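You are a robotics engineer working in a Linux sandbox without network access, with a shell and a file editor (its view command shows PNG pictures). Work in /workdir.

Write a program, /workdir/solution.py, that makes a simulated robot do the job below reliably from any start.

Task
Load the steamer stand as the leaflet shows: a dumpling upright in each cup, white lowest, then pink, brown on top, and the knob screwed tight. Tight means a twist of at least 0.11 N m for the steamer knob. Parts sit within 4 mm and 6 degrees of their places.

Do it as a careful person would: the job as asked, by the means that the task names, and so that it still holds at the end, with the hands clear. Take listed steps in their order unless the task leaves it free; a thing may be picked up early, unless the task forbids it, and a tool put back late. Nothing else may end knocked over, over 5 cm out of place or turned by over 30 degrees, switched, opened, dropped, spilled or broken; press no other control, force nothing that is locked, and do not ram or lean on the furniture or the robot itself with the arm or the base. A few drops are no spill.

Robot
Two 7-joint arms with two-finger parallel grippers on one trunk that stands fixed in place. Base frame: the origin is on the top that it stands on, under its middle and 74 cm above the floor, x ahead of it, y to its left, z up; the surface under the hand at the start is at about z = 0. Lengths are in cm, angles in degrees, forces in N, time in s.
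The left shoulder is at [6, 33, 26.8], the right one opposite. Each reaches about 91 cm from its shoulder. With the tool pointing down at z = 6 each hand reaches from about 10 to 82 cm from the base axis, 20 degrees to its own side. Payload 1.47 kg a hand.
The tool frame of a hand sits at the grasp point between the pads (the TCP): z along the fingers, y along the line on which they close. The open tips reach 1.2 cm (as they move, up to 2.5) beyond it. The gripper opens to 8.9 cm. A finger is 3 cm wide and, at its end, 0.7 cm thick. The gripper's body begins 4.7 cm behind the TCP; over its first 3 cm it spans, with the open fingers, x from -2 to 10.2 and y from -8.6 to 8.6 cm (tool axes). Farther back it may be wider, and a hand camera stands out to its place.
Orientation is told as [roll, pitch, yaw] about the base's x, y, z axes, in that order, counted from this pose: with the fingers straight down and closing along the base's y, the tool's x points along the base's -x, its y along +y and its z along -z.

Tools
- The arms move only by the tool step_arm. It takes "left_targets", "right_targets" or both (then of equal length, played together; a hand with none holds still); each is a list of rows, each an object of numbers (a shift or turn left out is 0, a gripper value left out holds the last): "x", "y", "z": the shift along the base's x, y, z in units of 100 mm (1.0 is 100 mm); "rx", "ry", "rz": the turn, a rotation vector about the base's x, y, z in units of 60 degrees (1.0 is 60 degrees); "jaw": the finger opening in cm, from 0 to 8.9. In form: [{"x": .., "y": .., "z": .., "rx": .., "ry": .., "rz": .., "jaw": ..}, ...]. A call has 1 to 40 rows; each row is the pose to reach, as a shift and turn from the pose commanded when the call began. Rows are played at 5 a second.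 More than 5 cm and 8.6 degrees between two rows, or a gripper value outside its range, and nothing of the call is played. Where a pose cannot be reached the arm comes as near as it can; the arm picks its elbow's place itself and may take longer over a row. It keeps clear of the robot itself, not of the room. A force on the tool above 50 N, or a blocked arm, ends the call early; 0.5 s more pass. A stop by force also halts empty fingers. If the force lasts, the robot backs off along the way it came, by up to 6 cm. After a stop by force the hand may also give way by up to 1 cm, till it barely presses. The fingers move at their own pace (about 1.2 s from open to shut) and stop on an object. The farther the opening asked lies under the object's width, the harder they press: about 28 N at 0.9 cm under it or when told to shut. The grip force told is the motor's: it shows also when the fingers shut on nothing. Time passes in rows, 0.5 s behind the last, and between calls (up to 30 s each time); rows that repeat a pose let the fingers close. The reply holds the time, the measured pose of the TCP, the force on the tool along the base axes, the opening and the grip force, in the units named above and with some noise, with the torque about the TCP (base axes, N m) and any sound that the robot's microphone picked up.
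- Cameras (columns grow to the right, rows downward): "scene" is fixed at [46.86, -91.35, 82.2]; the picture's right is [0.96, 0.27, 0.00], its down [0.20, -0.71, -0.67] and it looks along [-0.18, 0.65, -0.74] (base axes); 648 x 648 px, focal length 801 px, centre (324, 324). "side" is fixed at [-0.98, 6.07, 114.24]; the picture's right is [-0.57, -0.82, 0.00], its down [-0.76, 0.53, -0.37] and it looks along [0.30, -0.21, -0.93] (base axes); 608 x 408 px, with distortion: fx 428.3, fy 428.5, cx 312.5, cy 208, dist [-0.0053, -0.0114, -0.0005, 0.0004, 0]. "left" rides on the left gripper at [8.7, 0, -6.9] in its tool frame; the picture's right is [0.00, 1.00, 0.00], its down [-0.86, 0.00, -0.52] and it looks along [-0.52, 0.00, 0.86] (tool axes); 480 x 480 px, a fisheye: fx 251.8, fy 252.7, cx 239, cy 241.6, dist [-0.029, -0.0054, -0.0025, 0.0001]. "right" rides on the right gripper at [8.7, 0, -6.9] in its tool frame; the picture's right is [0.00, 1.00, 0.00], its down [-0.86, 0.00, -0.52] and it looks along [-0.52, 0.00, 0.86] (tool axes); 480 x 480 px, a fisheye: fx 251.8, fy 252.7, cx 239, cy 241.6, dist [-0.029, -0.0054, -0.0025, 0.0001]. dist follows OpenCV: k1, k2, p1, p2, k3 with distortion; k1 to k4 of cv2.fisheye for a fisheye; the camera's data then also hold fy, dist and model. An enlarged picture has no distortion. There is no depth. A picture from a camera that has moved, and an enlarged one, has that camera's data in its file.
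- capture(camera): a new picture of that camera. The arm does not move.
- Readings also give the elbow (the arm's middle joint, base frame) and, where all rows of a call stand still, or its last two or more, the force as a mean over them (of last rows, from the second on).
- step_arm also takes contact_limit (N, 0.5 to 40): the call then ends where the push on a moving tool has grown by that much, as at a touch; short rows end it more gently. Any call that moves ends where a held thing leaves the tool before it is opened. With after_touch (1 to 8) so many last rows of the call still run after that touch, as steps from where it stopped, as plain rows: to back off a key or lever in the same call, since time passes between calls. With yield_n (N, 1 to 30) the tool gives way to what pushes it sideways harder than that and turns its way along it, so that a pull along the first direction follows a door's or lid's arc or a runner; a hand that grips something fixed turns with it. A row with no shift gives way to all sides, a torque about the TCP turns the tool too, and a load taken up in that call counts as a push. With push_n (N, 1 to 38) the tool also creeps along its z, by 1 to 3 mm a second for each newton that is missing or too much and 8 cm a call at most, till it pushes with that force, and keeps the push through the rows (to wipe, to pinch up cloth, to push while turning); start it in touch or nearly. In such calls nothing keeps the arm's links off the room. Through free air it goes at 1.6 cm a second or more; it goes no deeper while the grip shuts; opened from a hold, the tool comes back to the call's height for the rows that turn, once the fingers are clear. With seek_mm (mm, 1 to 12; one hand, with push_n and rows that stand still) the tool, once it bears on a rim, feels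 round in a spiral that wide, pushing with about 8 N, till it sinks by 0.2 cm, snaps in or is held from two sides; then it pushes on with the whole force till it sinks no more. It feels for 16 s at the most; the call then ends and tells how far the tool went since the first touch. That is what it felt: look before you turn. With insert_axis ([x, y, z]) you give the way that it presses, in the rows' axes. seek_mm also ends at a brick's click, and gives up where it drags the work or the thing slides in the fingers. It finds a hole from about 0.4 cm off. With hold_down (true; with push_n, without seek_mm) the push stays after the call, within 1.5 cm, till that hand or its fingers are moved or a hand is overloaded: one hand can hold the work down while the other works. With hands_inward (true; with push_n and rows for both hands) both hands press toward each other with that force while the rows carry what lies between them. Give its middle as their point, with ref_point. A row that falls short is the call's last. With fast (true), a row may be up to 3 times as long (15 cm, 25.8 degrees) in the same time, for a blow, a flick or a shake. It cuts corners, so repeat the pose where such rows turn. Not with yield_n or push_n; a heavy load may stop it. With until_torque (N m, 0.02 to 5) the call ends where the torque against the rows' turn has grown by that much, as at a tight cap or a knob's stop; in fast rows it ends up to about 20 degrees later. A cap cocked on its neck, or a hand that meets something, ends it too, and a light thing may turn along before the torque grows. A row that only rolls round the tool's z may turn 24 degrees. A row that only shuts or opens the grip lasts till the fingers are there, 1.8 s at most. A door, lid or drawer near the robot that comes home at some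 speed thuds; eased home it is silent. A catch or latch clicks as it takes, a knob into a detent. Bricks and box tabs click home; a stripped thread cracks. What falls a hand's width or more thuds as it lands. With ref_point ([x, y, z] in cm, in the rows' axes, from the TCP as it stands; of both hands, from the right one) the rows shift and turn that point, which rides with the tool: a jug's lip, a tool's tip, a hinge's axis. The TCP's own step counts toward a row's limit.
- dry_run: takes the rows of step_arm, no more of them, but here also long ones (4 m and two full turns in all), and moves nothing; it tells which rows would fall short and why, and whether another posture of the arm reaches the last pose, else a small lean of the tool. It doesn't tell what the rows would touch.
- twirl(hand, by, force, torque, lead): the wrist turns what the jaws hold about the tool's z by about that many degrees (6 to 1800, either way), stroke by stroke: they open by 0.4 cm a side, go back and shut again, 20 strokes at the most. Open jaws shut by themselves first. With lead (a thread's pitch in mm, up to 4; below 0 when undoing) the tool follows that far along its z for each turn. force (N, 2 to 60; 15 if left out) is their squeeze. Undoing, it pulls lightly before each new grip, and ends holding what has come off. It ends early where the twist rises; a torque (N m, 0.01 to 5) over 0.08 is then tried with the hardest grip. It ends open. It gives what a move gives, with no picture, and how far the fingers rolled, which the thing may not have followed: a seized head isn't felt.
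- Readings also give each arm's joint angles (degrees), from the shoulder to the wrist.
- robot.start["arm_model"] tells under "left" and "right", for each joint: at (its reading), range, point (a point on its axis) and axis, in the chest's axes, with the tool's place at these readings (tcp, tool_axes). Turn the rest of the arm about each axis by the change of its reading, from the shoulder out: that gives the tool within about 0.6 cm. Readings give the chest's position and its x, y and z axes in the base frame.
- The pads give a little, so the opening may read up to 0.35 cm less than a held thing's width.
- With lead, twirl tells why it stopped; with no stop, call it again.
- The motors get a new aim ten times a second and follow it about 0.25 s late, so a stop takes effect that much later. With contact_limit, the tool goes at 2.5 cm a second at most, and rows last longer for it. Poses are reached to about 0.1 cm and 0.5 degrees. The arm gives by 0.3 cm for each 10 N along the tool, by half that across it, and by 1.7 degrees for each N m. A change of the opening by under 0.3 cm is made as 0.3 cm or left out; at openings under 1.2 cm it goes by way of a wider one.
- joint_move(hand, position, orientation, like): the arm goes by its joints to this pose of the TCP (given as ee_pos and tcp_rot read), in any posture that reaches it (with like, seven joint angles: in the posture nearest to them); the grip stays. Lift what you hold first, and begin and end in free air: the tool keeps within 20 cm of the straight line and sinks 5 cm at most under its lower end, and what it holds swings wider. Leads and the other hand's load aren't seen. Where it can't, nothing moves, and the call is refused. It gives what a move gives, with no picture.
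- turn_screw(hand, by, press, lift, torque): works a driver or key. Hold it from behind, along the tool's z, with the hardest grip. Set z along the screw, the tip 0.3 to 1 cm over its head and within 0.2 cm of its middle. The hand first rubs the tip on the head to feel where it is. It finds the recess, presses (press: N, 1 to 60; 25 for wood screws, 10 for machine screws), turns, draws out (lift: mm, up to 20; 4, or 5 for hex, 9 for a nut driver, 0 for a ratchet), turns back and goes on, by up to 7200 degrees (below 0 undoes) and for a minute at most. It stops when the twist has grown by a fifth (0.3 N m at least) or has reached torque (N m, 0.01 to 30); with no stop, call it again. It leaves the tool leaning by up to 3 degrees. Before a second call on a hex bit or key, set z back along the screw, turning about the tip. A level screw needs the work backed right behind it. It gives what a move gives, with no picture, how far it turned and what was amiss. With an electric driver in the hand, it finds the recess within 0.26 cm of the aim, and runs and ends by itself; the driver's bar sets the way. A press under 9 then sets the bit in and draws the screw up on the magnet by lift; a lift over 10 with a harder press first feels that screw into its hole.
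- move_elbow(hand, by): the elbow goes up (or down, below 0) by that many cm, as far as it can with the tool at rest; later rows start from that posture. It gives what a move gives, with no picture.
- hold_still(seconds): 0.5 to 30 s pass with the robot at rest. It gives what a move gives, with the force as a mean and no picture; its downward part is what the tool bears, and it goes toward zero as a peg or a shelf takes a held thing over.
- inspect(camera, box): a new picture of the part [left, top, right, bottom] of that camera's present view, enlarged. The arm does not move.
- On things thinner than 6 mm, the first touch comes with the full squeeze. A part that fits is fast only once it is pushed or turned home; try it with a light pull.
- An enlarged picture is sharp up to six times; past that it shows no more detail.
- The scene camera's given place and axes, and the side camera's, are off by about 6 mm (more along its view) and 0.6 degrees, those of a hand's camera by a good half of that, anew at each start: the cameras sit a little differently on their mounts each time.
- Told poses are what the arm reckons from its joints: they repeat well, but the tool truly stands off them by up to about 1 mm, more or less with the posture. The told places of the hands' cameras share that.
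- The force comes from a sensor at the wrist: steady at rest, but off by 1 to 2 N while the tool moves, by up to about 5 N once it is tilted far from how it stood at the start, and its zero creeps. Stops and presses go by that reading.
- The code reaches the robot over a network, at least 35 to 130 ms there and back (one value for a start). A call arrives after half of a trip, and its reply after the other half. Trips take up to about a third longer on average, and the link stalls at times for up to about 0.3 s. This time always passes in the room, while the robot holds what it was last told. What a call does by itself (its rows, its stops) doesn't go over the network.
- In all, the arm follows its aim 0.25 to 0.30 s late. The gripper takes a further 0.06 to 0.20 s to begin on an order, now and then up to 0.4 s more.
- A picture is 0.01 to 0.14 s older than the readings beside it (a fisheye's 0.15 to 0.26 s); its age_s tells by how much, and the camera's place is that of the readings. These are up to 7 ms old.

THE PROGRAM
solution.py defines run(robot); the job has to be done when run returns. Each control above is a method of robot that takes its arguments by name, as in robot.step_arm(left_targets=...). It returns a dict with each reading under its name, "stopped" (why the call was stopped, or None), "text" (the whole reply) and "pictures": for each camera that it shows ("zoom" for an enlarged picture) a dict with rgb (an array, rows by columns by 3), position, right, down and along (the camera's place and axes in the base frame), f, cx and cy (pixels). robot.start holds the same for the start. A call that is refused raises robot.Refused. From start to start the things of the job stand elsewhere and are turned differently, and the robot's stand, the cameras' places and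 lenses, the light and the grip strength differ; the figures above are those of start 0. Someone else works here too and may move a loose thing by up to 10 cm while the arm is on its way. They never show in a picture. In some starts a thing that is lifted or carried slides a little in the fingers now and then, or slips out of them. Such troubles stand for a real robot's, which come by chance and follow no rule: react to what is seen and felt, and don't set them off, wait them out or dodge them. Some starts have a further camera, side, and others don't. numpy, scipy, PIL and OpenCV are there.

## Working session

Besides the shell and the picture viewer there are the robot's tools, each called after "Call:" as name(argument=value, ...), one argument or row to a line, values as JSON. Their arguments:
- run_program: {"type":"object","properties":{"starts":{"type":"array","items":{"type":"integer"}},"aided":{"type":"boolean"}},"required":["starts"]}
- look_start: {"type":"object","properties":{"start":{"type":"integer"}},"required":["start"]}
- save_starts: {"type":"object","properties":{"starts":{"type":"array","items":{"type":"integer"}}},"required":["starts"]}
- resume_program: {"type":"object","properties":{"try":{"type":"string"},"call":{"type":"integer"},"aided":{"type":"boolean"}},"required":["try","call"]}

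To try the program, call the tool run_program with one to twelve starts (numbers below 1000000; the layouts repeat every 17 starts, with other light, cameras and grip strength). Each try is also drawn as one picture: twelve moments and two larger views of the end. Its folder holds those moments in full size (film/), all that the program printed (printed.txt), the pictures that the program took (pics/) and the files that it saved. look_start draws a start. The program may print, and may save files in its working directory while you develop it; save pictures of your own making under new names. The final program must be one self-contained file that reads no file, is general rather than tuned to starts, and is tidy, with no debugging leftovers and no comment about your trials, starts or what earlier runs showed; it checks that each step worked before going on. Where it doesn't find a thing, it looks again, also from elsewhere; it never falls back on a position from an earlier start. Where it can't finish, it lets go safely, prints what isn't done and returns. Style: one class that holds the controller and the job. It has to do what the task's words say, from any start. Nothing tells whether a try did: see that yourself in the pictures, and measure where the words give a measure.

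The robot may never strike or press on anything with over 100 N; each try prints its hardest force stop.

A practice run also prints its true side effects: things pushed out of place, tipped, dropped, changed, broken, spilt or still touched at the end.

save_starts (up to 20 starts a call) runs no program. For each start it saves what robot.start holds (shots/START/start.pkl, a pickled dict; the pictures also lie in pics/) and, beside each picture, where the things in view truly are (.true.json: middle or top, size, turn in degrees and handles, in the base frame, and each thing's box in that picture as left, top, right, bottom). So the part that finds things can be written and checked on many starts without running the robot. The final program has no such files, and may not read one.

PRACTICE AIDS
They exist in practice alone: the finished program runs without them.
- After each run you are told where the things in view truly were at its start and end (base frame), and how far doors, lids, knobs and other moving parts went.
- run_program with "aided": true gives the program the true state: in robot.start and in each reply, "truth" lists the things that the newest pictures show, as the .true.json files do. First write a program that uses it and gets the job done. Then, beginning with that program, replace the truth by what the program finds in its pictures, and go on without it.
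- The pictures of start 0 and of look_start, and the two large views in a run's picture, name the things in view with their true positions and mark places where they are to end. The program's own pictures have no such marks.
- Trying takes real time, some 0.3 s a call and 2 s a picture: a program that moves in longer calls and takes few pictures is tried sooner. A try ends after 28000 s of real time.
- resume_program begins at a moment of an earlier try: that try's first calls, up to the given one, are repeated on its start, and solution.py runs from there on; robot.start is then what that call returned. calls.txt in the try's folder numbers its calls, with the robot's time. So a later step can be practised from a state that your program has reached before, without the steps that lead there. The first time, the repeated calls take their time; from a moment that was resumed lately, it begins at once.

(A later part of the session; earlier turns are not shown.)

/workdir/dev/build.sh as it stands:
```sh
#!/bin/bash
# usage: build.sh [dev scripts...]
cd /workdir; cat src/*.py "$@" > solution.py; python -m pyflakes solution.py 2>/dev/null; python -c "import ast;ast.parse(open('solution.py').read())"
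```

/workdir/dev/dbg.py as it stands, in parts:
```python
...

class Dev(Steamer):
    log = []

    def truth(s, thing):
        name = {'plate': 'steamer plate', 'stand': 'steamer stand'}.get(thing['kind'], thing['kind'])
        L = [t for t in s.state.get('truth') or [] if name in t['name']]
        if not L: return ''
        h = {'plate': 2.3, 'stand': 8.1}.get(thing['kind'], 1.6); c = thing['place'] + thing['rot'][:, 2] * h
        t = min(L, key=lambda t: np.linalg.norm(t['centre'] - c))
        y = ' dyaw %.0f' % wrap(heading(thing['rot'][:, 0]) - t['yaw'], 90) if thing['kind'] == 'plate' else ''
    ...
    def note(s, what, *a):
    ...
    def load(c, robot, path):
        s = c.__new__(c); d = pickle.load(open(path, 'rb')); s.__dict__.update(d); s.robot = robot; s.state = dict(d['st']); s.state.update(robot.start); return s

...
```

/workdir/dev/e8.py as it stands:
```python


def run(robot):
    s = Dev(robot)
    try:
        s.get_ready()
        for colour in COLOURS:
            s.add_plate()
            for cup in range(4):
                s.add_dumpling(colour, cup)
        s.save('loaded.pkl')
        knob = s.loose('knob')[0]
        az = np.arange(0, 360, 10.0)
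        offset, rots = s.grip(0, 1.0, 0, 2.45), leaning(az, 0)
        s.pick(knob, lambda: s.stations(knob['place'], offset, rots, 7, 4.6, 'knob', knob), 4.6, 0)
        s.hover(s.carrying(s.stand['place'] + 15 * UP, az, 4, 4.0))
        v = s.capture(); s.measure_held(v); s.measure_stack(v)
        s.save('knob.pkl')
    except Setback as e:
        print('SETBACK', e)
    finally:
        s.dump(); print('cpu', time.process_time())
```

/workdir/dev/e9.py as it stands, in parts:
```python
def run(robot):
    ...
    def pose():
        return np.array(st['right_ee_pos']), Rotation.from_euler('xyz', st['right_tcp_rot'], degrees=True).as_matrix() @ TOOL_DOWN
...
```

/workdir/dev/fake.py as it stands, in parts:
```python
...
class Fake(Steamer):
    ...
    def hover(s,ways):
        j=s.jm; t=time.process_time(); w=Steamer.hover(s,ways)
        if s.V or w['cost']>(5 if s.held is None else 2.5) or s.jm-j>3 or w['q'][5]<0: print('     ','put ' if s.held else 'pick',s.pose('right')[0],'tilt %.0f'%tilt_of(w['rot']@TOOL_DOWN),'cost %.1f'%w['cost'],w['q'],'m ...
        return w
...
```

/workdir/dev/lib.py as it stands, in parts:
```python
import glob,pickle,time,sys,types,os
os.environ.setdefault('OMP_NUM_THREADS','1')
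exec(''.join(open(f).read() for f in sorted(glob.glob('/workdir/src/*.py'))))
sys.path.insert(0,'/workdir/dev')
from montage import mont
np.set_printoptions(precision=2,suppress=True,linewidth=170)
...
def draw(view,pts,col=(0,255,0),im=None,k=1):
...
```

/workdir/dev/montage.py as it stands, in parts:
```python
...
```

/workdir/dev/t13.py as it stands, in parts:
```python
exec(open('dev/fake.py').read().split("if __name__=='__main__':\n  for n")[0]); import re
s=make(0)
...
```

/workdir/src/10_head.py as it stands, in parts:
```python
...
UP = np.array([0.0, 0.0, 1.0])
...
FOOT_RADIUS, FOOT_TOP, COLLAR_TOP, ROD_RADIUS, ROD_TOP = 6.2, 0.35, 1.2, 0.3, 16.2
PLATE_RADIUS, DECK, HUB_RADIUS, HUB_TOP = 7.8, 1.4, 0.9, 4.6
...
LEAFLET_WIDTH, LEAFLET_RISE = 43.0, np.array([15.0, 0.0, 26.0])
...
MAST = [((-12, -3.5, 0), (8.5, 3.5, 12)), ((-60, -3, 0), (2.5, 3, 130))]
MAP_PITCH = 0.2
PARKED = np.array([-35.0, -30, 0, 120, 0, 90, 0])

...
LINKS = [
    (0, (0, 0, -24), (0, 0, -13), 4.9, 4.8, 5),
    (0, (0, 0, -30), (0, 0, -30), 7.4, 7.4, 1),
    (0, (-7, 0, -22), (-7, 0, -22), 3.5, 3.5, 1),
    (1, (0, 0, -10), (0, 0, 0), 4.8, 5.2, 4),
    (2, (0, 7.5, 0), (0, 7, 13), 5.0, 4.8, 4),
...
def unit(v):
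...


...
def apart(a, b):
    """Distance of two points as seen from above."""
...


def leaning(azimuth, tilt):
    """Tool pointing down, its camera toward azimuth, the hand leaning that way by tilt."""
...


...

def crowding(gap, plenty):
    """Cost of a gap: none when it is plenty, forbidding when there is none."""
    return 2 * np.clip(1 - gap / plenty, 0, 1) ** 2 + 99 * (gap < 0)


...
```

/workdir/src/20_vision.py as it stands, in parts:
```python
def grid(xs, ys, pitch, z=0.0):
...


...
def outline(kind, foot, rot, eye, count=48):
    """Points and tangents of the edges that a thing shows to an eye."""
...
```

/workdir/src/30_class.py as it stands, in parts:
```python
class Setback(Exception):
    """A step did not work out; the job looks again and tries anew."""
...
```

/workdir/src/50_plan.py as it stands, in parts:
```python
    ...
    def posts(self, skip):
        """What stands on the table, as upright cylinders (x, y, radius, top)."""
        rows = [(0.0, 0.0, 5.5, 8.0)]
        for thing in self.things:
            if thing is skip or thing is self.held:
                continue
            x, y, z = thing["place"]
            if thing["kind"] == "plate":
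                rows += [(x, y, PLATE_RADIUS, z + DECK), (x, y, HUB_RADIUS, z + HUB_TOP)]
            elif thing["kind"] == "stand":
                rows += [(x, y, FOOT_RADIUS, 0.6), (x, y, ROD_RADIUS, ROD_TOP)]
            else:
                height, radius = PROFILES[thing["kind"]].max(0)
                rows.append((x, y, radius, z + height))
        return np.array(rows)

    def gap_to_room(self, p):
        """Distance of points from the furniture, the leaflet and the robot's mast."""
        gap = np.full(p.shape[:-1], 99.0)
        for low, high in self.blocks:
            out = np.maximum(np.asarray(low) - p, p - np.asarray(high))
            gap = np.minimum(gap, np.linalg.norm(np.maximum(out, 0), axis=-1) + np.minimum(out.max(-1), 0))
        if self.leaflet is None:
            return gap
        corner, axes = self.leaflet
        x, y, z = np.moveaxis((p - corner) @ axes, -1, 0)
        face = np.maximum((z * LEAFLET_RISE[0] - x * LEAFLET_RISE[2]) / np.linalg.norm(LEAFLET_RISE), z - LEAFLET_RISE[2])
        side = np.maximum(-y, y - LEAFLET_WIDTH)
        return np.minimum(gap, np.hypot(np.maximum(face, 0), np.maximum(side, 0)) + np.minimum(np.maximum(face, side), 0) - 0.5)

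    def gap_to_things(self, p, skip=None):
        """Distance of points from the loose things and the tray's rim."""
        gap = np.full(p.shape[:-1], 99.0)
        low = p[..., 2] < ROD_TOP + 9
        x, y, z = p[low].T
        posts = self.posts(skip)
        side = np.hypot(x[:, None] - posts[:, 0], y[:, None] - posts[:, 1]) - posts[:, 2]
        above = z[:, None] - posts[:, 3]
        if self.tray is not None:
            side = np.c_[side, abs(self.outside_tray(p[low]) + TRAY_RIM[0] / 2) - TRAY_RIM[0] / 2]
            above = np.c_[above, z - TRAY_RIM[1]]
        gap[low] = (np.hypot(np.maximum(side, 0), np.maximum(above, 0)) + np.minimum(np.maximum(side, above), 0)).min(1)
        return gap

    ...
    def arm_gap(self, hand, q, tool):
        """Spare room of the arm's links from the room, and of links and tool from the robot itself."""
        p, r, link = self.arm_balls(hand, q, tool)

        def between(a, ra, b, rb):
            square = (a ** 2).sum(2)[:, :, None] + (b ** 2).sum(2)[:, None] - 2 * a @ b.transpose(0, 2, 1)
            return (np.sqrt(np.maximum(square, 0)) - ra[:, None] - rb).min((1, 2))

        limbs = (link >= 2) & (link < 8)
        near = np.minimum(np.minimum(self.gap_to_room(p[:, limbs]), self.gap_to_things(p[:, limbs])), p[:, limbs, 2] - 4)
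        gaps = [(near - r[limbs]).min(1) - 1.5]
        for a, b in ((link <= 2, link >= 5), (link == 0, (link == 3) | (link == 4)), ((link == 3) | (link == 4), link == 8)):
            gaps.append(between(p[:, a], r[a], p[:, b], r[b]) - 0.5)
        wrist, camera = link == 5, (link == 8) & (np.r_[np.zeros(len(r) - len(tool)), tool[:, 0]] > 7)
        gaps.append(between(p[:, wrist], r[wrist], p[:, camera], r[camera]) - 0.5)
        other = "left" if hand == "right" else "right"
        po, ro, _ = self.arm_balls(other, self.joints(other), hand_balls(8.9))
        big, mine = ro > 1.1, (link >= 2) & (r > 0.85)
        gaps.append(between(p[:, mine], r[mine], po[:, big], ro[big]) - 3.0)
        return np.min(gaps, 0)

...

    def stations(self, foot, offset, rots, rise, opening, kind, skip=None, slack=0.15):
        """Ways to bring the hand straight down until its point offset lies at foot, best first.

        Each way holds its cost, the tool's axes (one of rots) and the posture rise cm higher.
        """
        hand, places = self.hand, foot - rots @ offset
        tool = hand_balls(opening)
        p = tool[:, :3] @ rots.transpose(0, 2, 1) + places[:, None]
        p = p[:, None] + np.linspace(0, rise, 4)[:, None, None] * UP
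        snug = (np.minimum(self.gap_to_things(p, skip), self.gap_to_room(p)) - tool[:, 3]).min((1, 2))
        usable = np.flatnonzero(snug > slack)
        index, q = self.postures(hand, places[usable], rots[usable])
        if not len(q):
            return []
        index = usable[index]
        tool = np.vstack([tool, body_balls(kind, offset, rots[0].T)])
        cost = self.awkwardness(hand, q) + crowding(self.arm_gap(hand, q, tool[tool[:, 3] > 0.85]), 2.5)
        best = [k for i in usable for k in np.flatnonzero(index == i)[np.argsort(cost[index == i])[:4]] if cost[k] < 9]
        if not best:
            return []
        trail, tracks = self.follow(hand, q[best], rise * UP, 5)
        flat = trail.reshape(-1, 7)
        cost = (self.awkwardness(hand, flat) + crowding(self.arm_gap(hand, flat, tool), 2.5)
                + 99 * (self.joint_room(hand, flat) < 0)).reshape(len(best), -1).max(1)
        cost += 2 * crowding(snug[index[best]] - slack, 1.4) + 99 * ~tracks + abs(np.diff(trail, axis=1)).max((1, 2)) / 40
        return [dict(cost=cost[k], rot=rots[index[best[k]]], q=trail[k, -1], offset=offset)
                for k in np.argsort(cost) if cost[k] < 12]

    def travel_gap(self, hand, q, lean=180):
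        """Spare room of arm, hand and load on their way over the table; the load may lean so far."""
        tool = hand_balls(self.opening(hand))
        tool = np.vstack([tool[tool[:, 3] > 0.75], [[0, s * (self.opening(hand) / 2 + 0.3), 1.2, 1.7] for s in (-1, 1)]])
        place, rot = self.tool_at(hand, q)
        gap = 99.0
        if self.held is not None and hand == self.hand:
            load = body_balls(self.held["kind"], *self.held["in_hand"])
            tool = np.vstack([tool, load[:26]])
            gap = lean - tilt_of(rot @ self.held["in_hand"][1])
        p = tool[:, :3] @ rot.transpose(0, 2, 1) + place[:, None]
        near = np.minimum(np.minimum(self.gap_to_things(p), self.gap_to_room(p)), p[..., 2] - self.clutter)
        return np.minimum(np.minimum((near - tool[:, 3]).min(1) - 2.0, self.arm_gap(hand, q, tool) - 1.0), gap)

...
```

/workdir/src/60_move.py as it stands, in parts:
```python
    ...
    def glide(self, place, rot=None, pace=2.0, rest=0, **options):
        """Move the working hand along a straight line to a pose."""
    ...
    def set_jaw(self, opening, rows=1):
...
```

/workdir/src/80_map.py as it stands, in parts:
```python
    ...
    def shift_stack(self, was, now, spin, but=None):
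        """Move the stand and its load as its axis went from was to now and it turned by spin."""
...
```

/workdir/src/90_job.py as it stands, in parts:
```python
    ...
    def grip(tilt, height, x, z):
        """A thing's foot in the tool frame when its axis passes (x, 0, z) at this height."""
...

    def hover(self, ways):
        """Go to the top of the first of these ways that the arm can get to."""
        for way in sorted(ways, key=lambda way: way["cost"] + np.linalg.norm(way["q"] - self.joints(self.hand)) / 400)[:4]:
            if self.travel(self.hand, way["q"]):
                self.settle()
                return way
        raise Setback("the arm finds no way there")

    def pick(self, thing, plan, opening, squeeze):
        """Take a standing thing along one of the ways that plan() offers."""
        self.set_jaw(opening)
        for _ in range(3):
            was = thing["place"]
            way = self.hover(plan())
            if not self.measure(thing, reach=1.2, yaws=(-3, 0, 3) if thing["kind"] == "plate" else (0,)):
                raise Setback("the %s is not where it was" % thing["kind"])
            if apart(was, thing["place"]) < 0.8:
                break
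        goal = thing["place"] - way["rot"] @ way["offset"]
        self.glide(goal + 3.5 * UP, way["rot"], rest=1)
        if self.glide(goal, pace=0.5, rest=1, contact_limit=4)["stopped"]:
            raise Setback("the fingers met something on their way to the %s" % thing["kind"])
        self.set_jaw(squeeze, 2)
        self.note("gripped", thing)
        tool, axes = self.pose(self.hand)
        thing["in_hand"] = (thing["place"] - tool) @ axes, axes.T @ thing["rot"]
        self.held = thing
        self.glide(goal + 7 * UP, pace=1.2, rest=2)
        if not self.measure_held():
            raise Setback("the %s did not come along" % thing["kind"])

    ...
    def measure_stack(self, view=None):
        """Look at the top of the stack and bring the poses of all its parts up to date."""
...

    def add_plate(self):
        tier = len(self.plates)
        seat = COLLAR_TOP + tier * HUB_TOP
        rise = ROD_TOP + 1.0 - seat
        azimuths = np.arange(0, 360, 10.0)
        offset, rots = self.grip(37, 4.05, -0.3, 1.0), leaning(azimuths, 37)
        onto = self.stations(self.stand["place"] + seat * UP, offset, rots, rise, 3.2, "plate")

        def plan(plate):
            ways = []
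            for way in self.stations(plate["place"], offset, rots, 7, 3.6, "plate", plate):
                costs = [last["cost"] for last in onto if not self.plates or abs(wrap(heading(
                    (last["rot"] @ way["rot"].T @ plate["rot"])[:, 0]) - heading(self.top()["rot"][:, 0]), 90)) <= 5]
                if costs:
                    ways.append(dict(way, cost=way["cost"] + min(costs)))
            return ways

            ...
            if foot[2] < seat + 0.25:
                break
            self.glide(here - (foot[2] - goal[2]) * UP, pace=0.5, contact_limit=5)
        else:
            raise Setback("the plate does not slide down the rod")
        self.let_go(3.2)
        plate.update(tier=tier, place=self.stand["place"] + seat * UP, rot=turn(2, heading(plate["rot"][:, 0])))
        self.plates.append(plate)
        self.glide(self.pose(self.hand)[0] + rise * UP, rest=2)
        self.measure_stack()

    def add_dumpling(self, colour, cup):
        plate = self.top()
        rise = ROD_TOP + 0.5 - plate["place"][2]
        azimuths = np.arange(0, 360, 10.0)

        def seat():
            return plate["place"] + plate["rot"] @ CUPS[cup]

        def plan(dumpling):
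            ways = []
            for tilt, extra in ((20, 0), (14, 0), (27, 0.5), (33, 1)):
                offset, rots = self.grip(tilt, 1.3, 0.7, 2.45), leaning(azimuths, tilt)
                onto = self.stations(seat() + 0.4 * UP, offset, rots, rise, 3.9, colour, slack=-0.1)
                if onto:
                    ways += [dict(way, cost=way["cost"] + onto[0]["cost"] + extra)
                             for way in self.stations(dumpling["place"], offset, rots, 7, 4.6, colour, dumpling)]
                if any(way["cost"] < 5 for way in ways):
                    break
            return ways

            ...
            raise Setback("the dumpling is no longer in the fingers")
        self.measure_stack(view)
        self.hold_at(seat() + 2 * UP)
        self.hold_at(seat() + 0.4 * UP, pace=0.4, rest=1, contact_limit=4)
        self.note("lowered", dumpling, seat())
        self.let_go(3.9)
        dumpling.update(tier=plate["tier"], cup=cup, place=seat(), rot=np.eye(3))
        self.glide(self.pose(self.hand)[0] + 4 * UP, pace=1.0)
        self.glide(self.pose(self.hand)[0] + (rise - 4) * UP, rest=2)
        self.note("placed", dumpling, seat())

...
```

```bash
cd /workdir && python - <<'E'
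def sub(p,*pairs):
    t=open(p).read()
    for a,b in zip(pairs[::2],pairs[1::2]):
        assert t.count(a)==1,(p,a,t.count(a)); t=t.replace(a,b)
    open(p,'w').write(t)
sub('src/10_head.py','''MAP_PITCH = 0.2
''','''# The solid parts of an arm's base, as upright cylinders (ahead of its axis, radius, bottom, top).
PEDESTAL = np.array([(0, 6.4, -9, 3.3), (1.8, 6.4, 3.3, 8.9), (1.1, 6.0, 8.9, 20), (-7, 3.5, -9, 8)])
MAP_PITCH = 0.2
''','''    (0, (0, 0, -24), (0, 0, -13), 4.9, 4.8, 5),
    (0, (0, 0, -30), (0, 0, -30), 7.4, 7.4, 1),
    (0, (-7, 0, -22), (-7, 0, -22), 3.5, 3.5, 1),
''','''    (0, (0, 0, -24), (0, 0, -13), 5.9, 5.8, 5),
    (0, (0, 0, -30), (0, 0, -30), 7.4, 7.4, 1),
    (0, (-7, 0, -22), (-7, 0, -22), 3.5, 3.5, 1),
''','''def crowding(''','''def outside(side, above):
    """Distance from a prism, given the distances beyond its side and beyond its ends."""
    return np.hypot(np.maximum(side, 0), np.maximum(above, 0)) + np.minimum(np.maximum(side, above), 0)


def crowding(''')
sub('src/50_plan.py','''            if thing is skip or thing is self.held:
''','''            if any(thing is other for other in (*skip, self.held)):
''','''        side = np.maximum(-y, y - LEAFLET_WIDTH)
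        return np.minimum(gap, np.hypot(np.maximum(face, 0), np.maximum(side, 0)) + np.minimum(np.maximum(face, side), 0) - 0.5)

    def gap_to_things(self, p, skip=None):
''','''        return np.minimum(gap, outside(np.maximum(-y, y - LEAFLET_WIDTH), face) - 0.5)

    def gap_to_pedestal(self, p):
        """Distance of points from the base of the working arm."""
        x, y, z = np.moveaxis(p[..., None, :] - self.arm[self.hand]["points"][0] * [1, 1, 0], -1, 0)
        ahead, radius, bottom, top = PEDESTAL.T
        return outside(np.hypot(x - ahead, y) - radius, np.maximum(bottom - z, z - top)).min(-1)

    def gap_to_all(self, p, skip=()):
        return np.minimum(np.minimum(self.gap_to_things(p, skip), self.gap_to_room(p)), self.gap_to_pedestal(p))

    def elbow_room(self, spots, skip=()):
        """How far spots on the table lie from everything, as seen from above."""
        return np.minimum(self.gap_to_all(spots + 0.5 * UP, skip), self.gap_to_pedestal(spots + 5 * UP))

    def gap_to_things(self, p, skip=()):
''','''(np.hypot(np.maximum(side, 0), np.maximum(above, 0)) + np.minimum(np.maximum(side, above), 0)).min(1)''','''outside(side, above).min(1)''',
'''        for a, b in ((link <= 2, link >= 5), (link == 0, (link == 3) | (link == 4)), ((link == 3) | (link == 4), link == 8)):
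''','''        for a, b in (((0, 1, 2), (5, 6, 7)), ((0,), (3, 4)), ((1, 2, 3, 4), (8,))):
            a, b = np.isin(link, a), np.isin(link, b)
''','''    def stations(self, foot, offset, rots, rise, opening, kind, skip=None, slack=0.15):
        """Ways to bring the hand straight down until its point offset lies at foot, best first.

        Each way holds its cost, the tool's axes (one of rots) and the posture rise cm higher.
        """
''','''    def stations(self, foot, offset, rots, rise, opening, kind, skip=(), slack=0.15):
        """Ways to bring the hand down from rise (a vector) until its point offset lies at foot, best first.

        Each way holds its cost, the tool's axes (one of rots) and the posture at its upper end.
        """
''','''np.linspace(0, rise, 4)[:, None, None] * UP
        snug = (np.minimum(self.gap_to_things(p, skip), self.gap_to_room(p)) - tool''','''np.array([0, 0.15, 0.35, 0.65, 1])[:, None, None] * rise
        snug = (self.gap_to_all(p, skip) - tool''','''q[best], rise * UP, 5)''','''q[best], rise, 5)''',
'''q=trail[k, -1], offset=offset)''','''q=trail[k, -1], offset=offset, rise=rise)''',
'''np.minimum(np.minimum(self.gap_to_things(p), self.gap_to_room(p)), p[..., 2] - self.clutter)''','''np.minimum(self.gap_to_all(p), p[..., 2] - self.clutter)''')
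sub('src/90_job.py','''        self.glide(goal + 3.5 * UP, way["rot"], rest=1)
''','''        self.glide(goal + way["rise"] / 2, way["rot"], rest=1)
''','''        self.glide(goal + 7 * UP, pace=1.2, rest=2)''','''        self.glide(goal + way["rise"], pace=1.2, rest=2)''',
'''        rise = ROD_TOP + 1.0 - seat''','''        rise = (ROD_TOP + 1.0 - seat) * UP''','''offset, rots, 7, 3.6, "plate", plate)''','''offset, rots, 7 * UP, 3.6, "plate", [plate])''',
'''[0] + rise * UP, rest=2)''','''[0] + rise, rest=2)''','''        rise = ROD_TOP + 0.5 - plate["place"][2]''','''        rise = (ROD_TOP + 0.5 - plate["place"][2]) * UP''',
'''offset, rots, 7, 4.6, colour, dumpling)''','''offset, rots, self.way_out(dumpling), 4.6, colour, [dumpling])''','''(rise - 4) * UP''','''rise - 4 * UP''',
'''    def hover(self, ways):''','''    def way_out(self, thing):
        """The line along which a small thing is lifted: straight up, unless the arm's base is close."""
        close = self.gap_to_pedestal(thing["place"] + 5 * UP) < 3.2
        return 7 * UP + 4.5 * close * unit((thing["place"] - self.arm[self.hand]["points"][0]) * [1, 1, 0])

    def hover(self, ways):''',
'''    def add_plate(self):
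''','''    def make_room(self):
        """Set the stand a little aside if a plate on it would meet the arm's base or a loose thing."""
        stack, here = [thing for thing in self.things if "tier" in thing], self.stand["place"]
        if self.elbow_room(here, stack) > PLATE_RADIUS + 0.6:
            return
        spots = here + grid((-4, 4.1), (-4, 4.1), 0.25).reshape(-1, 3)
        shifts = np.linalg.norm(spots - here, axis=1)
        merit = np.minimum(self.elbow_room(spots, stack), PLATE_RADIUS + 1.4) - 0.3 * shifts - 99 * (shifts > 4)
        shift = spots[merit.argmax()] - here
        offset, rots = self.grip(25, ROD_TOP - 2.5, 0, 1.0), leaning(np.arange(0, 360, 10.0), 25)
        self.set_jaw(3.0)
        way = self.hover(self.stations(here, offset, rots, 6 * UP + shift / 2, 3.0, "stand", [self.stand]))
        self.measure_stack()
        goal = self.stand["place"] - way["rot"] @ offset
        self.glide(goal + 5 * UP, way["rot"])
        if self.glide(goal, pace=0.5, rest=1, contact_limit=4)["stopped"]:
            raise Setback("the fingers met something on their way to the rod")
        self.set_jaw(0, 2)
        self.note("rod", shift)
        self.glide(goal + 0.3 * UP)
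        self.glide(goal + 0.3 * UP + shift, pace=0.4, contact_limit=8)
        self.glide(self.pose(self.hand)[0] - 0.3 * UP, rest=1)
        self.shift_stack(self.stand["place"], self.stand["place"] + self.pose(self.hand)[0] - goal, 0)
        self.set_jaw(3.0, 2)
        self.glide(self.pose(self.hand)[0] + 6 * UP, rest=2)
        self.measure_stack()

    def add_plate(self):
        self.make_room()
''')
sub('dev/e8.py',"offset, rots, 7, 4.6, 'knob', knob)","offset, rots, 7 * UP, 4.6, 'knob', [knob])","az, 4, 4.0","az, 4 * UP, 4.0")
sub('dev/fake.py',"w['cost']>(5 if s.held is None else 2.5) or s.jm-j>3","w['cost']>(7 if s.held is None else 5) or s.jm-j>6")
sub('dev/dbg.py',"class Dev(Steamer):\n","_out = open('log.txt', 'w'); _print = print\ndef print(*a, **k): _print(*a, file=_out, flush=True)\n\n\nclass Dev(Steamer):\n")
E
(python dev/fake.py 0 1 2 3 4 5 6 7 8 > /tmp/a.txt &  python dev/fake.py 9 10 11 12 13 14 15 16 > /tmp/b.txt; wait); cat /tmp/a.txt /tmp/b.txt | cut -c1-170 | paste -s | sed 's/\t   moves/ moves/g' | tr '\t' '\n'
```

```text
0 17
      pick [47. 16. 12.] tilt 37 cost 0.7 [ 61.  28.  -8. 107. -53.  28. -90.] moves 8 0.1s moves 50 deg 2596 cpu 5
1 17 moves 45 deg 2262 cpu 6
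2 17 moves 46 deg 1964 cpu 6
3 17
      pick [ 21. -33.  11.] tilt 33 cost 8.3 [  0. -24.  -1. 161.  -1.  75.  -0.] moves 2 0.0s moves 51 deg 2221 cpu 6
4 17 moves 63 deg 2829 cpu 5
5 17
      pick [44. -3. 12.] tilt 37 cost 0.5 [ 47.  35.   1.  88. -19.  90. -26.] moves 8 0.1s moves 57 deg 2609 cpu 5
6 17 moves 48 deg 2158 cpu 5
7 17 moves 48 deg 2429 cpu 5
8 17 moves 44 deg 1946 cpu 5
9 17 moves 46 deg 2323 cpu 5
10 17 moves 47 deg 1955 cpu 6
11 17 moves 41 deg 1982 cpu 6
12 17 moves 47 deg 2442 cpu 5
13 16 moves 55 deg 2293 cpu 6
14 16 moves 43 deg 2312 cpu 5
15 16 moves 46 deg 2080 cpu 6
16 16 moves 47 deg 2168 cpu 5
```

```bash
cd /workdir && dev/build.sh dev/dbg.py dev/e8.py
```

```text
(no output)
```

Call:
run_program(
  starts=[3,12,0],
  aided=true,
)

```text
start 3: the program ran to its end; ended at 85 s after 57 calls; force stops 0; side effects: none; picture: runs/018_start3/film.png
truly, at the start (base frame, cm): steamer stand middle [17.6, -17.1, 8.1], turned -37.0 degrees; steamer plate middle [21.3, 7.2, 2.3], turned 93.0 degrees; white dumpling middle [25.7, -31.4, 1.6], turned 140.0 degrees; white dumpling middle [46.3, -29.9, 1.6], turned -114.0 degrees; white dumpling middle [32.7, -59.0, 2.0], turned -65.0 degrees; white dumpling middle [15.5, -33.3, 1.6], turned 136.0 degrees; steamer plate middle [45.8, 6.9, 2.3], turned -99.0 degrees; pink dumpling middle [57.1, -56.7, 1.6], turned -52.0 degrees; pink dumpling middle [16.3, -42.7, 1.6], turned 58.0 degrees; pink dumpling middle [36.9, -65.4, 1.6], turned -114.0 degrees; pink dumpling middle [32.2, -35.4, 1.6], turned 41.0 degrees; steamer plate middle [42.8, -13.1, 2.3], turned -55.0 degrees; brown dumpling middle [13.5, -50.4, 1.6], turned 64.0 degrees; brown dumpling middle [41.1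, -58.1, 2.0], turned 38.0 degrees; brown dumpling middle [39.7, -31.2, 1.6], turned 25.0 degrees; brown dumpling middle [17.9, -60.8, 1.6], turned 160.0 degrees
truly, at the end (base frame, cm): steamer stand middle [17.5, -17.1, 8.1], turned -37.0 degrees; steamer plate middle [17.5, -17.1, 3.5], turned 112.0 degrees; white dumpling middle [25.7, -31.5, 1.6], turned 138.0 degrees; white dumpling middle [46.3, -29.9, 1.6], turned -114.0 degrees; white dumpling middle [32.7, -59.0, 2.0], turned -65.0 degrees; white dumpling middle [15.5, -33.3, 1.6], turned 136.0 degrees; steamer plate middle [45.8, 6.9, 2.3], turned -99.0 degrees; pink dumpling middle [57.1, -56.7, 1.6], turned -52.0 degrees; pink dumpling middle [16.3, -42.7, 1.6], turned 58.0 degrees; pink dumpling middle [36.9, -65.4, 1.6], turned -114.0 degrees; pink dumpling middle [32.2, -35.4, 1.6], turned 41.0 degrees; steamer plate middle [42.8, -13.1, 2.3], turned -55.0 degrees; brown dumpling middle [13.5, -50.4, 1.6], turned 64.0 degrees; brown dumpling middle [41.1, -58.1, 2.0], turned 38.0 degrees; brown dumpling middle [39.7, -31.2, 1.6], turned 25.0 degrees; brown dumpling middle [17.9, -60.8, 1.6], turned 160.0 degrees

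start 12: the program ran to its end; ended at 258 s after 170 calls; force stops 0; side effects: none; picture: runs/018_start12/film.png
truly, at the start (base frame, cm): steamer stand middle [19.0, -27.1, 8.1], turned -93.0 degrees; steamer plate middle [21.1, -6.8, 2.3], turned -119.0 degrees; white dumpling middle [24.3, -56.4, 2.0], turned 155.0 degrees; white dumpling middle [3.5, -56.0, 1.6], turned -110.0 degrees; white dumpling middle [31.3, -75.5, 1.6], turned -95.0 degrees; white dumpling middle [22.7, -38.0, 1.6], turned -25.0 degrees; steamer plate middle [44.4, -3.2, 2.3], turned -97.0 degrees; pink dumpling middle [56.8, -62.0, 1.6], turned -172.0 degrees; pink dumpling middle [44.2, -45.0, 1.6], turned -60.0 degrees; pink dumpling middle [19.9, -48.2, 1.6], turned 5.0 degrees; pink dumpling middle [27.1, -69.7, 2.0], turned -41.0 degrees; steamer plate middle [45.5, -22.2, 2.3], turned -50.0 degrees; brown dumpling middle [29.9, -44.3, 1.6], turned 42.0 degrees; brown dumpling middle [40.5, -68.5, 2.0], turned -27.0 degrees; brown dumpling middle [33.5, -62.0, 2.0], turned -102.0 degrees; brown dumpling middle [40.3, -62.2, 2.0], turned 60.0 degrees
truly, at the end (base frame, cm): steamer stand middle [21.9, -25.7, 8.1], turned -93.0 degrees; steamer plate middle [21.9, -25.7, 3.5], turned -160.0 degrees; white dumpling middle [20.5, -21.2, 3.1], turned -68.0 degrees; white dumpling middle [17.4, -27.0, 3.1], turned 92.0 degrees; white dumpling middle [23.7, -30.2, 3.1], turned -164.0 degrees; white dumpling middle [26.6, -24.1, 3.1], turned 5.0 degrees; steamer plate middle [44.4, -3.2, 2.3], turned -97.0 degrees; pink dumpling middle [56.8, -62.0, 1.6], turned -172.0 degrees; pink dumpling middle [44.2, -45.0, 1.6], turned -60.0 degrees; pink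 dumpling middle [19.8, -48.2, 1.6], turned 6.0 degrees; pink dumpling middle [27.1, -69.7, 2.0], turned -41.0 degrees; steamer plate middle [21.9, -25.7, 8.1], turned -70.0 degrees; brown dumpling middle [29.9, -44.3, 1.6], turned 42.0 degrees; brown dumpling middle [40.5, -68.5, 2.0], turned -27.0 degrees; brown dumpling middle [33.5, -62.0, 2.0], turned -102.0 degrees; brown dumpling middle [40.3, -62.2, 2.0], turned 60.0 degrees

start 0: the program ran to its end; ended at 113 s after 77 calls; force stops 0; side effects: none; picture: runs/018_start0/film.png
truly, at the start (base frame, cm): steamer stand middle [13.7, -10.9, 8.1], turned 18.0 degrees; steamer plate middle [18.6, 13.0, 2.3], turned -64.0 degrees; white dumpling middle [12.8, -22.5, 1.6], turned 114.0 degrees; white dumpling middle [55.4, -48.2, 1.6], turned 118.0 degrees; white dumpling middle [30.7, -56.9, 1.6], turned -24.0 degrees; white dumpling middle [37.8, -35.9, 2.0], turned -145.0 degrees; steamer plate middle [47.7, 16.5, 2.3], turned -70.0 degrees; pink dumpling middle [49.7, -17.5, 1.6], turned 71.0 degrees; pink dumpling middle [27.0, -29.3, 1.6], turned -90.0 degrees; pink dumpling middle [43.8, -22.8, 1.6], turned 77.0 degrees; pink dumpling middle [37.4, -21.6, 1.6], turned -112.0 degrees; steamer plate middle [45.5, -2.2, 2.3], turned -50.0 degrees; brown dumpling middle [29.0, -40.1, 2.0], turned -43.0 degrees; brown dumpling middle [47.2, -44.2, 2.0], turned -29.0 degrees; brown dumpling middle [33.9, -46.2, 2.0], turned -96.0 degrees; brown dumpling middle [19.7, -48.8, 1.6], turned -107.0 degrees
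truly, at the end (base frame, cm): steamer stand middle [13.7, -10.9, 8.1], turned 18.0 degrees; steamer plate middle [13.7, -10.9, 3.5], turned -9.0 degrees; white dumpling middle [14.7, -6.1, 3.2], turned 85.0 degrees; white dumpling middle [55.4, -48.2, 1.6], turned 118.0 degrees; white dumpling middle [30.7, -56.9, 1.6], turned -24.0 degrees; white dumpling middle [38.1, -36.1, 2.0], turned -138.0 degrees; steamer plate middle [47.7, 16.5, 2.3], turned -70.0 degrees; pink dumpling middle [49.7, -17.5, 1.6], turned 71.0 degrees; pink dumpling middle [27.0, -29.3, 1.6], turned -90.0 degrees; pink dumpling middle [43.8, -22.8, 1.6], turned 77.0 degrees; pink dumpling middle [37.4, -21.6, 1.6], turned -112.0 degrees; steamer plate middle [45.5, -2.2, 2.3], turned -50.0 degrees; brown dumpling middle [29.0, -40.1, 2.0], turned -43.0 degrees; brown dumpling middle [47.2, -44.2, 2.0], turned -29.0 degrees; brown dumpling middle [33.9, -46.2, 2.0], turned -96.0 degrees; brown dumpling middle [19.7, -48.8, 1.6], turned -107.0 degrees
```

```bash
cd /workdir; for n in 3 12 0; do echo == $n; tail -7 runs/018_start$n/log.txt | cut -c1-230; done; grep -A2 -B1 " rod" runs/018_start12/log.txt | cut -c1-200; cat > dev/show.py <<'E'
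exec(open('/workdir/dev/lib.py').read())
def show(run,ids,out='/tmp/v.png',size=400,cols=3):
    L=pickle.load(open(f'/workdir/runs/{run}/log.pkl','rb')); ims=[]
    for i in ids:
        e=L[i]; v=e['view']; t=e['thing']; k=2
        im=draw(v,outline(t['kind'],t['place'],t['rot'],v['place'])[0],k=k)
        cv2.putText(im,'%s #%d %s'%(run[-8:],i,e['what']),(5,30),0,1,(0,255,255),2); ims.append(cv2.resize(im,(size,size),interpolation=cv2.INTER_AREA))
    return ims
def sheet(ims,cols=3,out='/tmp/v.png'):
    while len(ims)%cols: ims.append(0*ims[0])
    cv2.imwrite(out,np.vstack([np.hstack(ims[i:i+cols]) for i in range(0,len(ims),cols)]))
if __name__=='__main__':
    ims=[]
    for a in sys.argv[1:]:
        r,i=a.split(':'); ims+=show(r,[int(x) for x in i.split(',')])
    sheet(ims)
E
python dev/show.py 018_start3:-2,-1 018_start12:-2,-1 018_start0:-2,-1
```

```text
== 3
  68.7 down      plate [ 17.49 -17.16   1.23] w 1.72 g 26.3 F [0.2, -0.7, 0.7] T [0.03, 0.03, -0.03] stopped in row 33 (right hand): the force on the tool changed by as much as was asked; the commanded pose now lies on the row's l
  72.5 measure   #8 plate [ 17.43 -17.15   1.24] sup 0.84 est-true [-0.07 -0.05  0.04] tilt 0/0 dyaw -1
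  77.6 measure   #9 white [ 25.72 -31.49   0.  ] sup 0.68 est-true [ 0.02 -0.09  0.  ] tilt 0/0
  82.5 gripped   white w 3.12 g 2.5 F [0.3, -0.5, 1.1] T [0.07, 0.01, -0.02] 
  84.6 held      #10 white [ 25.78 -31.51   6.69] sup 0.12 est-true [ 0.1  -0.01  6.69] tilt 1/0
SETBACK the white did not come along
cpu 8.615815404
== 12
 239.8 down      plate [ 21.97 -25.67   5.82] w 1.68 g 24.8 F [0.6, -0.2, 1.0] T [0.03, 0.05, -0.09] stopped in row 23 (right hand): the force on the tool changed by as much as was asked; the commanded pose now lies on the row's l
 243.5 measure   #33 plate [ 21.92 -25.74   5.8 ] sup 0.83 est-true [ 0.02 -0.04 -0.  ] tilt 0/0 dyaw -0
 249.5 measure   #34 pink [ 19.91 -48.29   0.  ] sup 0.93 est-true [ 0.01 -0.09  0.  ] tilt 0/0
 255.9 gripped   pink w 3.67 g 0.9 F [0.6, -0.2, 0.1] T [0.02, 0.07, 0.01] stopped in row 2 (right hand): the held thing left the tool; the commanded pose is now the measured one
 257.9 held      #35 pink [ 19.96 -48.27   7.09] sup 0.03 est-true [ 0.15 -0.07  7.09] tilt 0/0
SETBACK the pink did not come along
cpu 12.536306877
== 0
  94.4 measure   #13 plate [ 13.66 -10.92   1.22] sup 0.91 est-true [-0.04 -0.02  0.02] tilt 0/0 dyaw -1
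  97.3 lowered   white [14.45 -6.28  1.4 ] w 3.16 g 2.7 F [0.2, 0.0, -0.2] T [0.01, 0.05, -0.03] 
 107.1 measure   #14 white [ 37.84 -35.92   0.4 ] sup 0.90 est-true [ 0.04 -0.02  0.  ] tilt 0/0
 112.0 gripped   white w 3.16 g 3.4 F [0.3, 0.1, 0.1] T [-0.01, 0.04, 0.0] 
 113.0 held      #15 white [ 37.83 -35.9    3.51] sup 0.21 est-true [-0.27  0.2   3.11] tilt 0/0
SETBACK the white did not come along
cpu 9.066913635
  50.9 measure   #2 stand [ 19.06 -27.25   0.  ] sup 0.94 est-true [ 0.06 -0.15  0.  ] tilt 0/0
  56.6 rod        [2.75 1.5  0.  ] w 0.6 g 24.4 F [0.7, -0.9, 0.1] T [0.02, 0.02, -0.03] 
  64.1 measure   #3 stand [ 21.95 -25.75   0.  ] sup 0.95 est-true [ 0.05 -0.15  0.  ] tilt 0/0
  71.0 measure   #4 plate [21.06 -6.82 -0.01] sup 0.90 est-true [-0.04 -0.02 -0.01] tilt 0/0 dyaw -0
```

View /tmp/v.png

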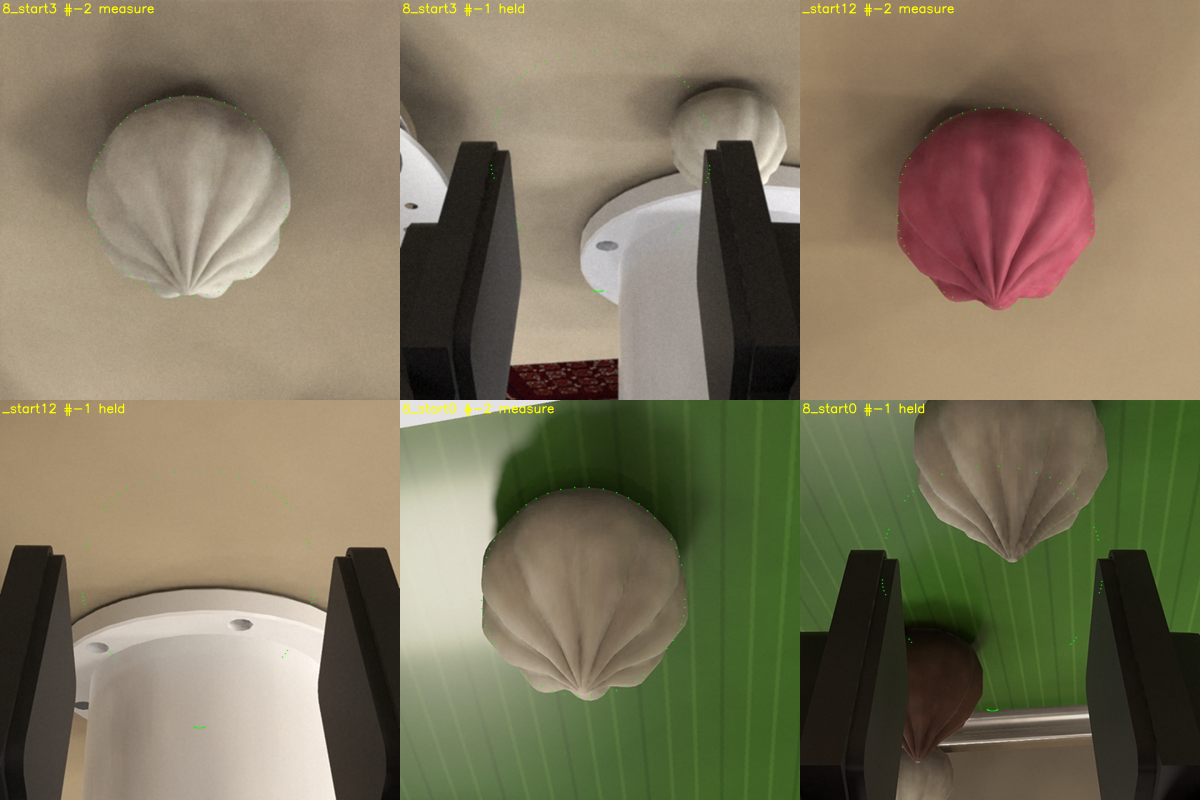

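```bash
cd /workdir && for n in 3 12 0; do tail -7 runs/018_start$n/calls.txt | paste -s; done; cat > dev/e9.py <<'E'


def run(robot):
    def rep(tag, r):
        T = sorted([t for t in r.get('truth', []) if 'dumpling' in t['name']], key=lambda t: apart(t['centre'], r['right_ee_pos']))[:1]
        print(tag, r['t'], r['right_ee_pos'], 'w', r['right_opening'], 'g', r['right_grasp_force'], 'F', r['right_contact_force'], (r['stopped'] or '')[:60], [(t['centre'], t['tilt']) for t in T]); return r
    rep('start', robot.start); print(robot.start['right_tcp_rot'])
    rep('close', robot.step_arm(right_targets=[dict(jaw=3.0)] * 2))
    rep('hold', robot.hold_still(seconds=0.5))
    for k in range(4): rep('up', robot.step_arm(right_targets=[dict(z=0.05 * (k + 1))]))
E
dev/build.sh dev/e9.py
```

```text
51 77.6 s hold_still	52 77.7 s inspect	53 78.9 s step_arm	54 81.1 s step_arm	55 82.5 s step_arm	56 84.6 s step_arm	57 84.6 s inspect
164 249.5 s hold_still	165 249.8 s inspect	166 251.1 s step_arm	167 253.6 s step_arm	168 255.9 s step_arm	169 257.9 s step_arm	170 258.0 s inspect
71 107.1 s hold_still	72 107.1 s inspect	73 108.4 s step_arm	74 110.6 s step_arm	75 112.0 s step_arm	76 113.0 s step_arm	77 113.0 s inspect
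```

Call:
resume_program(
  try="018_start3",
  call=54,
  aided=true,
)

```text
start 3: the program ran to its end; ended at 87 s after 6 calls; force stops 0; side effects: ds white0 is still touched; picture: runs/019_start3/film.png
truly, at the start (base frame, cm): steamer stand middle [17.6, -17.1, 8.1], turned -37.0 degrees; steamer plate middle [21.3, 7.2, 2.3], turned 93.0 degrees; white dumpling middle [25.7, -31.4, 1.6], turned 140.0 degrees; white dumpling middle [46.3, -29.9, 1.6], turned -114.0 degrees; white dumpling middle [32.7, -59.0, 2.0], turned -65.0 degrees; white dumpling middle [15.5, -33.3, 1.6], turned 136.0 degrees; steamer plate middle [45.8, 6.9, 2.3], turned -99.0 degrees; pink dumpling middle [57.1, -56.7, 1.6], turned -52.0 degrees; pink dumpling middle [16.3, -42.7, 1.6], turned 58.0 degrees; pink dumpling middle [36.9, -65.4, 1.6], turned -114.0 degrees; pink dumpling middle [32.2, -35.4, 1.6], turned 41.0 degrees; steamer plate middle [42.8, -13.1, 2.3], turned -55.0 degrees; brown dumpling middle [13.5, -50.4, 1.6], turned 64.0 degrees; brown dumpling middle [41.1, -58.1, 2.0], turned 38.0 degrees; brown dumpling middle [39.7, -31.2, 1.6], turned 25.0 degrees; brown dumpling middle [17.9, -60.8, 1.6], turned 160.0 degrees
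truly, at the end (base frame, cm): steamer stand middle [17.5, -17.1, 8.1], turned -37.0 degrees; steamer plate middle [17.5, -17.1, 3.5], turned 112.0 degrees; white dumpling middle [25.7, -31.5, 6.6], turned 138.0 degrees; white dumpling middle [46.3, -29.9, 1.6], turned -114.0 degrees; white dumpling middle [32.7, -59.0, 2.0], turned -65.0 degrees; white dumpling middle [15.5, -33.3, 1.6], turned 136.0 degrees; steamer plate middle [45.8, 6.9, 2.3], turned -99.0 degrees; pink dumpling middle [57.1, -56.7, 1.6], turned -52.0 degrees; pink dumpling middle [16.3, -42.7, 1.6], turned 58.0 degrees; pink dumpling middle [36.9, -65.4, 1.6], turned -114.0 degrees; pink dumpling middle [32.2, -35.4, 1.6], turned 41.0 degrees; steamer plate middle [42.8, -13.1, 2.3], turned -55.0 degrees; brown dumpling middle [13.5, -50.4, 1.6], turned 64.0 degrees; brown dumpling middle [41.1, -58.1, 2.0], turned 38.0 degrees; brown dumpling middle [39.7, -31.2, 1.6], turned 25.0 degrees; brown dumpling middle [17.9, -60.8, 1.6], turned 160.0 degrees
start 81.1 [25.9, -31.55, 3.82] w 4.6 g 0.2 F [0.4, -0.5, 0.5]  [([25.7, -31.4, 1.6], 0)]
[0.2, -19.7, 170.0]
close 82.5 [25.9, -31.55, 3.84] w 3.12 g 2.4 F [0.3, -0.4, 1.2]  [([25.7, -31.6, 1.6], 0)]
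hold 83.5 [25.9, -31.55, 3.84] w 3.12 g 2.1 F [0.4, -0.4, 1.5]  [([25.7, -31.6, 1.6], 0)]
up 84.3 [25.94, -31.49, 4.33] w 3.12 g 2.9 F [0.4, -0.4, -0.3]  [([25.7, -31.5, 2.1], 0)]
up 85.1 [25.93, -31.52, 5.35] w 3.12 g 2.3 F [0.4, -0.2, 0.2]  [([25.7, -31.5, 3.1], 0)]
up 86.0 [25.9, -31.52, 6.85] w 3.12 g 3.1 F [0.8, -0.6, 0.5]  [([25.7, -31.5, 4.6], 0)]
up 86.8 [25.91, -31.47, 8.89] w 3.12 g 2.6 F [0.3, -0.7, 0.1]  [([25.7, -31.5, 6.6], 0)]
```

Call:
resume_program(
  try="018_start12",
  call=167,
  aided=true,
)

```text
start 12: the program ran to its end; ended at 261 s after 6 calls; force stops 0; side effects: none; picture: runs/020_start12/film.png
truly, at the start (base frame, cm): steamer stand middle [19.0, -27.1, 8.1], turned -93.0 degrees; steamer plate middle [21.1, -6.8, 2.3], turned -119.0 degrees; white dumpling middle [24.3, -56.4, 2.0], turned 155.0 degrees; white dumpling middle [3.5, -56.0, 1.6], turned -110.0 degrees; white dumpling middle [31.3, -75.5, 1.6], turned -95.0 degrees; white dumpling middle [22.7, -38.0, 1.6], turned -25.0 degrees; steamer plate middle [44.4, -3.2, 2.3], turned -97.0 degrees; pink dumpling middle [56.8, -62.0, 1.6], turned -172.0 degrees; pink dumpling middle [44.2, -45.0, 1.6], turned -60.0 degrees; pink dumpling middle [19.9, -48.2, 1.6], turned 5.0 degrees; pink dumpling middle [27.1, -69.7, 2.0], turned -41.0 degrees; steamer plate middle [45.5, -22.2, 2.3], turned -50.0 degrees; brown dumpling middle [29.9, -44.3, 1.6], turned 42.0 degrees; brown dumpling middle [40.5, -68.5, 2.0], turned -27.0 degrees; brown dumpling middle [33.5, -62.0, 2.0], turned -102.0 degrees; brown dumpling middle [40.3, -62.2, 2.0], turned 60.0 degrees
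truly, at the end (base frame, cm): steamer stand middle [21.9, -25.7, 8.1], turned -93.0 degrees; steamer plate middle [21.9, -25.7, 3.5], turned -160.0 degrees; white dumpling middle [20.5, -21.2, 3.1], turned -68.0 degrees; white dumpling middle [17.4, -27.0, 3.1], turned 92.0 degrees; white dumpling middle [23.7, -30.2, 3.1], turned -164.0 degrees; white dumpling middle [26.6, -24.1, 3.1], turned 5.0 degrees; steamer plate middle [44.4, -3.2, 2.3], turned -97.0 degrees; pink dumpling middle [56.8, -62.0, 1.6], turned -172.0 degrees; pink dumpling middle [44.2, -45.0, 1.6], turned -60.0 degrees; pink dumpling middle [19.9, -48.3, 1.6], turned 5.0 degrees; pink dumpling middle [27.1, -69.7, 2.0], turned -41.0 degrees; steamer plate middle [21.9, -25.7, 8.1], turned -70.0 degrees; brown dumpling middle [29.9, -44.3, 1.6], turned 42.0 degrees; brown dumpling middle [40.5, -68.5, 2.0], turned -27.0 degrees; brown dumpling middle [33.5, -62.0, 2.0], turned -102.0 degrees; brown dumpling middle [40.3, -62.2, 2.0], turned 60.0 degrees
start 253.6 [20.0, -48.47, 3.83] w 4.65 g 0.1 F [0.4, -0.1, 0.0]  [([19.9, -48.2, 1.6], 0)]
[-0.1, -20.0, 130.0]
close 255.9 [20.01, -48.47, 3.85] w 3.67 g 1.2 F [0.6, -0.2, 0.1] stopped in row 2 (right hand): the held thing left the tool; [([19.9, -48.3, 1.6], 0)]
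hold 257.0 [20.01, -48.47, 3.86] w 3.05 g 2.6 F [0.4, -0.2, 0.3]  [([19.9, -48.3, 1.6], 0)]
up 257.9 [20.03, -48.49, 4.35] w 3.48 g 1.5 F [0.5, -0.2, 0.2] stopped in row 1 (right hand): the held thing left the tool; [([19.9, -48.3, 1.6], 0)]
up 258.8 [19.98, -48.5, 5.35] w 3.0 g 0.0 F [0.6, -0.3, 0.4]  [([19.9, -48.3, 1.6], 0)]
up 259.6 [20.06, -48.49, 6.88] w 3.0 g 0.1 F [0.5, -0.2, 0.1]  [([19.9, -48.3, 1.6], 0)]
up 260.5 [19.99, -48.42, 8.82] w 3.0 g 0.1 F [0.6, -0.5, 0.1]  [([19.9, -48.3, 1.6], 0)]
```

```bash
cd /workdir && cat > dev/e9.py <<'E'


def run(robot):
    def rep(r):
        T = sorted([t for t in r.get('truth', []) if 'dumpling' in t['name']], key=lambda t: apart(t['centre'], r['right_ee_pos']))[:1]
        return '%.1f w%.2f g%.1f%s z%.1f' % (r['t'], r['right_opening'], r['right_grasp_force'], '!' if r['stopped'] else '', T[0]['centre'][2] if T else -1)
    for dz, ws in ((0, [3.0]), (0, [3.0]), (0, [3.6, 3.0]), (0, [2.9]), (-0.04, [3.0]), (0, [3.0]), (0, [2.9])):
        out = []
        if dz: robot.step_arm(right_targets=[dict(z=dz)] * 2)
        for w in ws: out.append(rep(robot.step_arm(right_targets=[dict(jaw=w)] * 2)))
        for k in range(3): out.append(rep(robot.hold_still(seconds=0.5)))
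        out.append('up ' + rep(r := robot.step_arm(right_targets=[dict(z=0.03)] * 2)))
        robot.step_arm(right_targets=[dict(z=-0.03)] * 2)
        robot.step_arm(right_targets=[dict(jaw=4.6)] * 2)
        print(dz, ws, *out, sep=' | ')
E
dev/build.sh dev/e9.py
```

```text
(no output)
```

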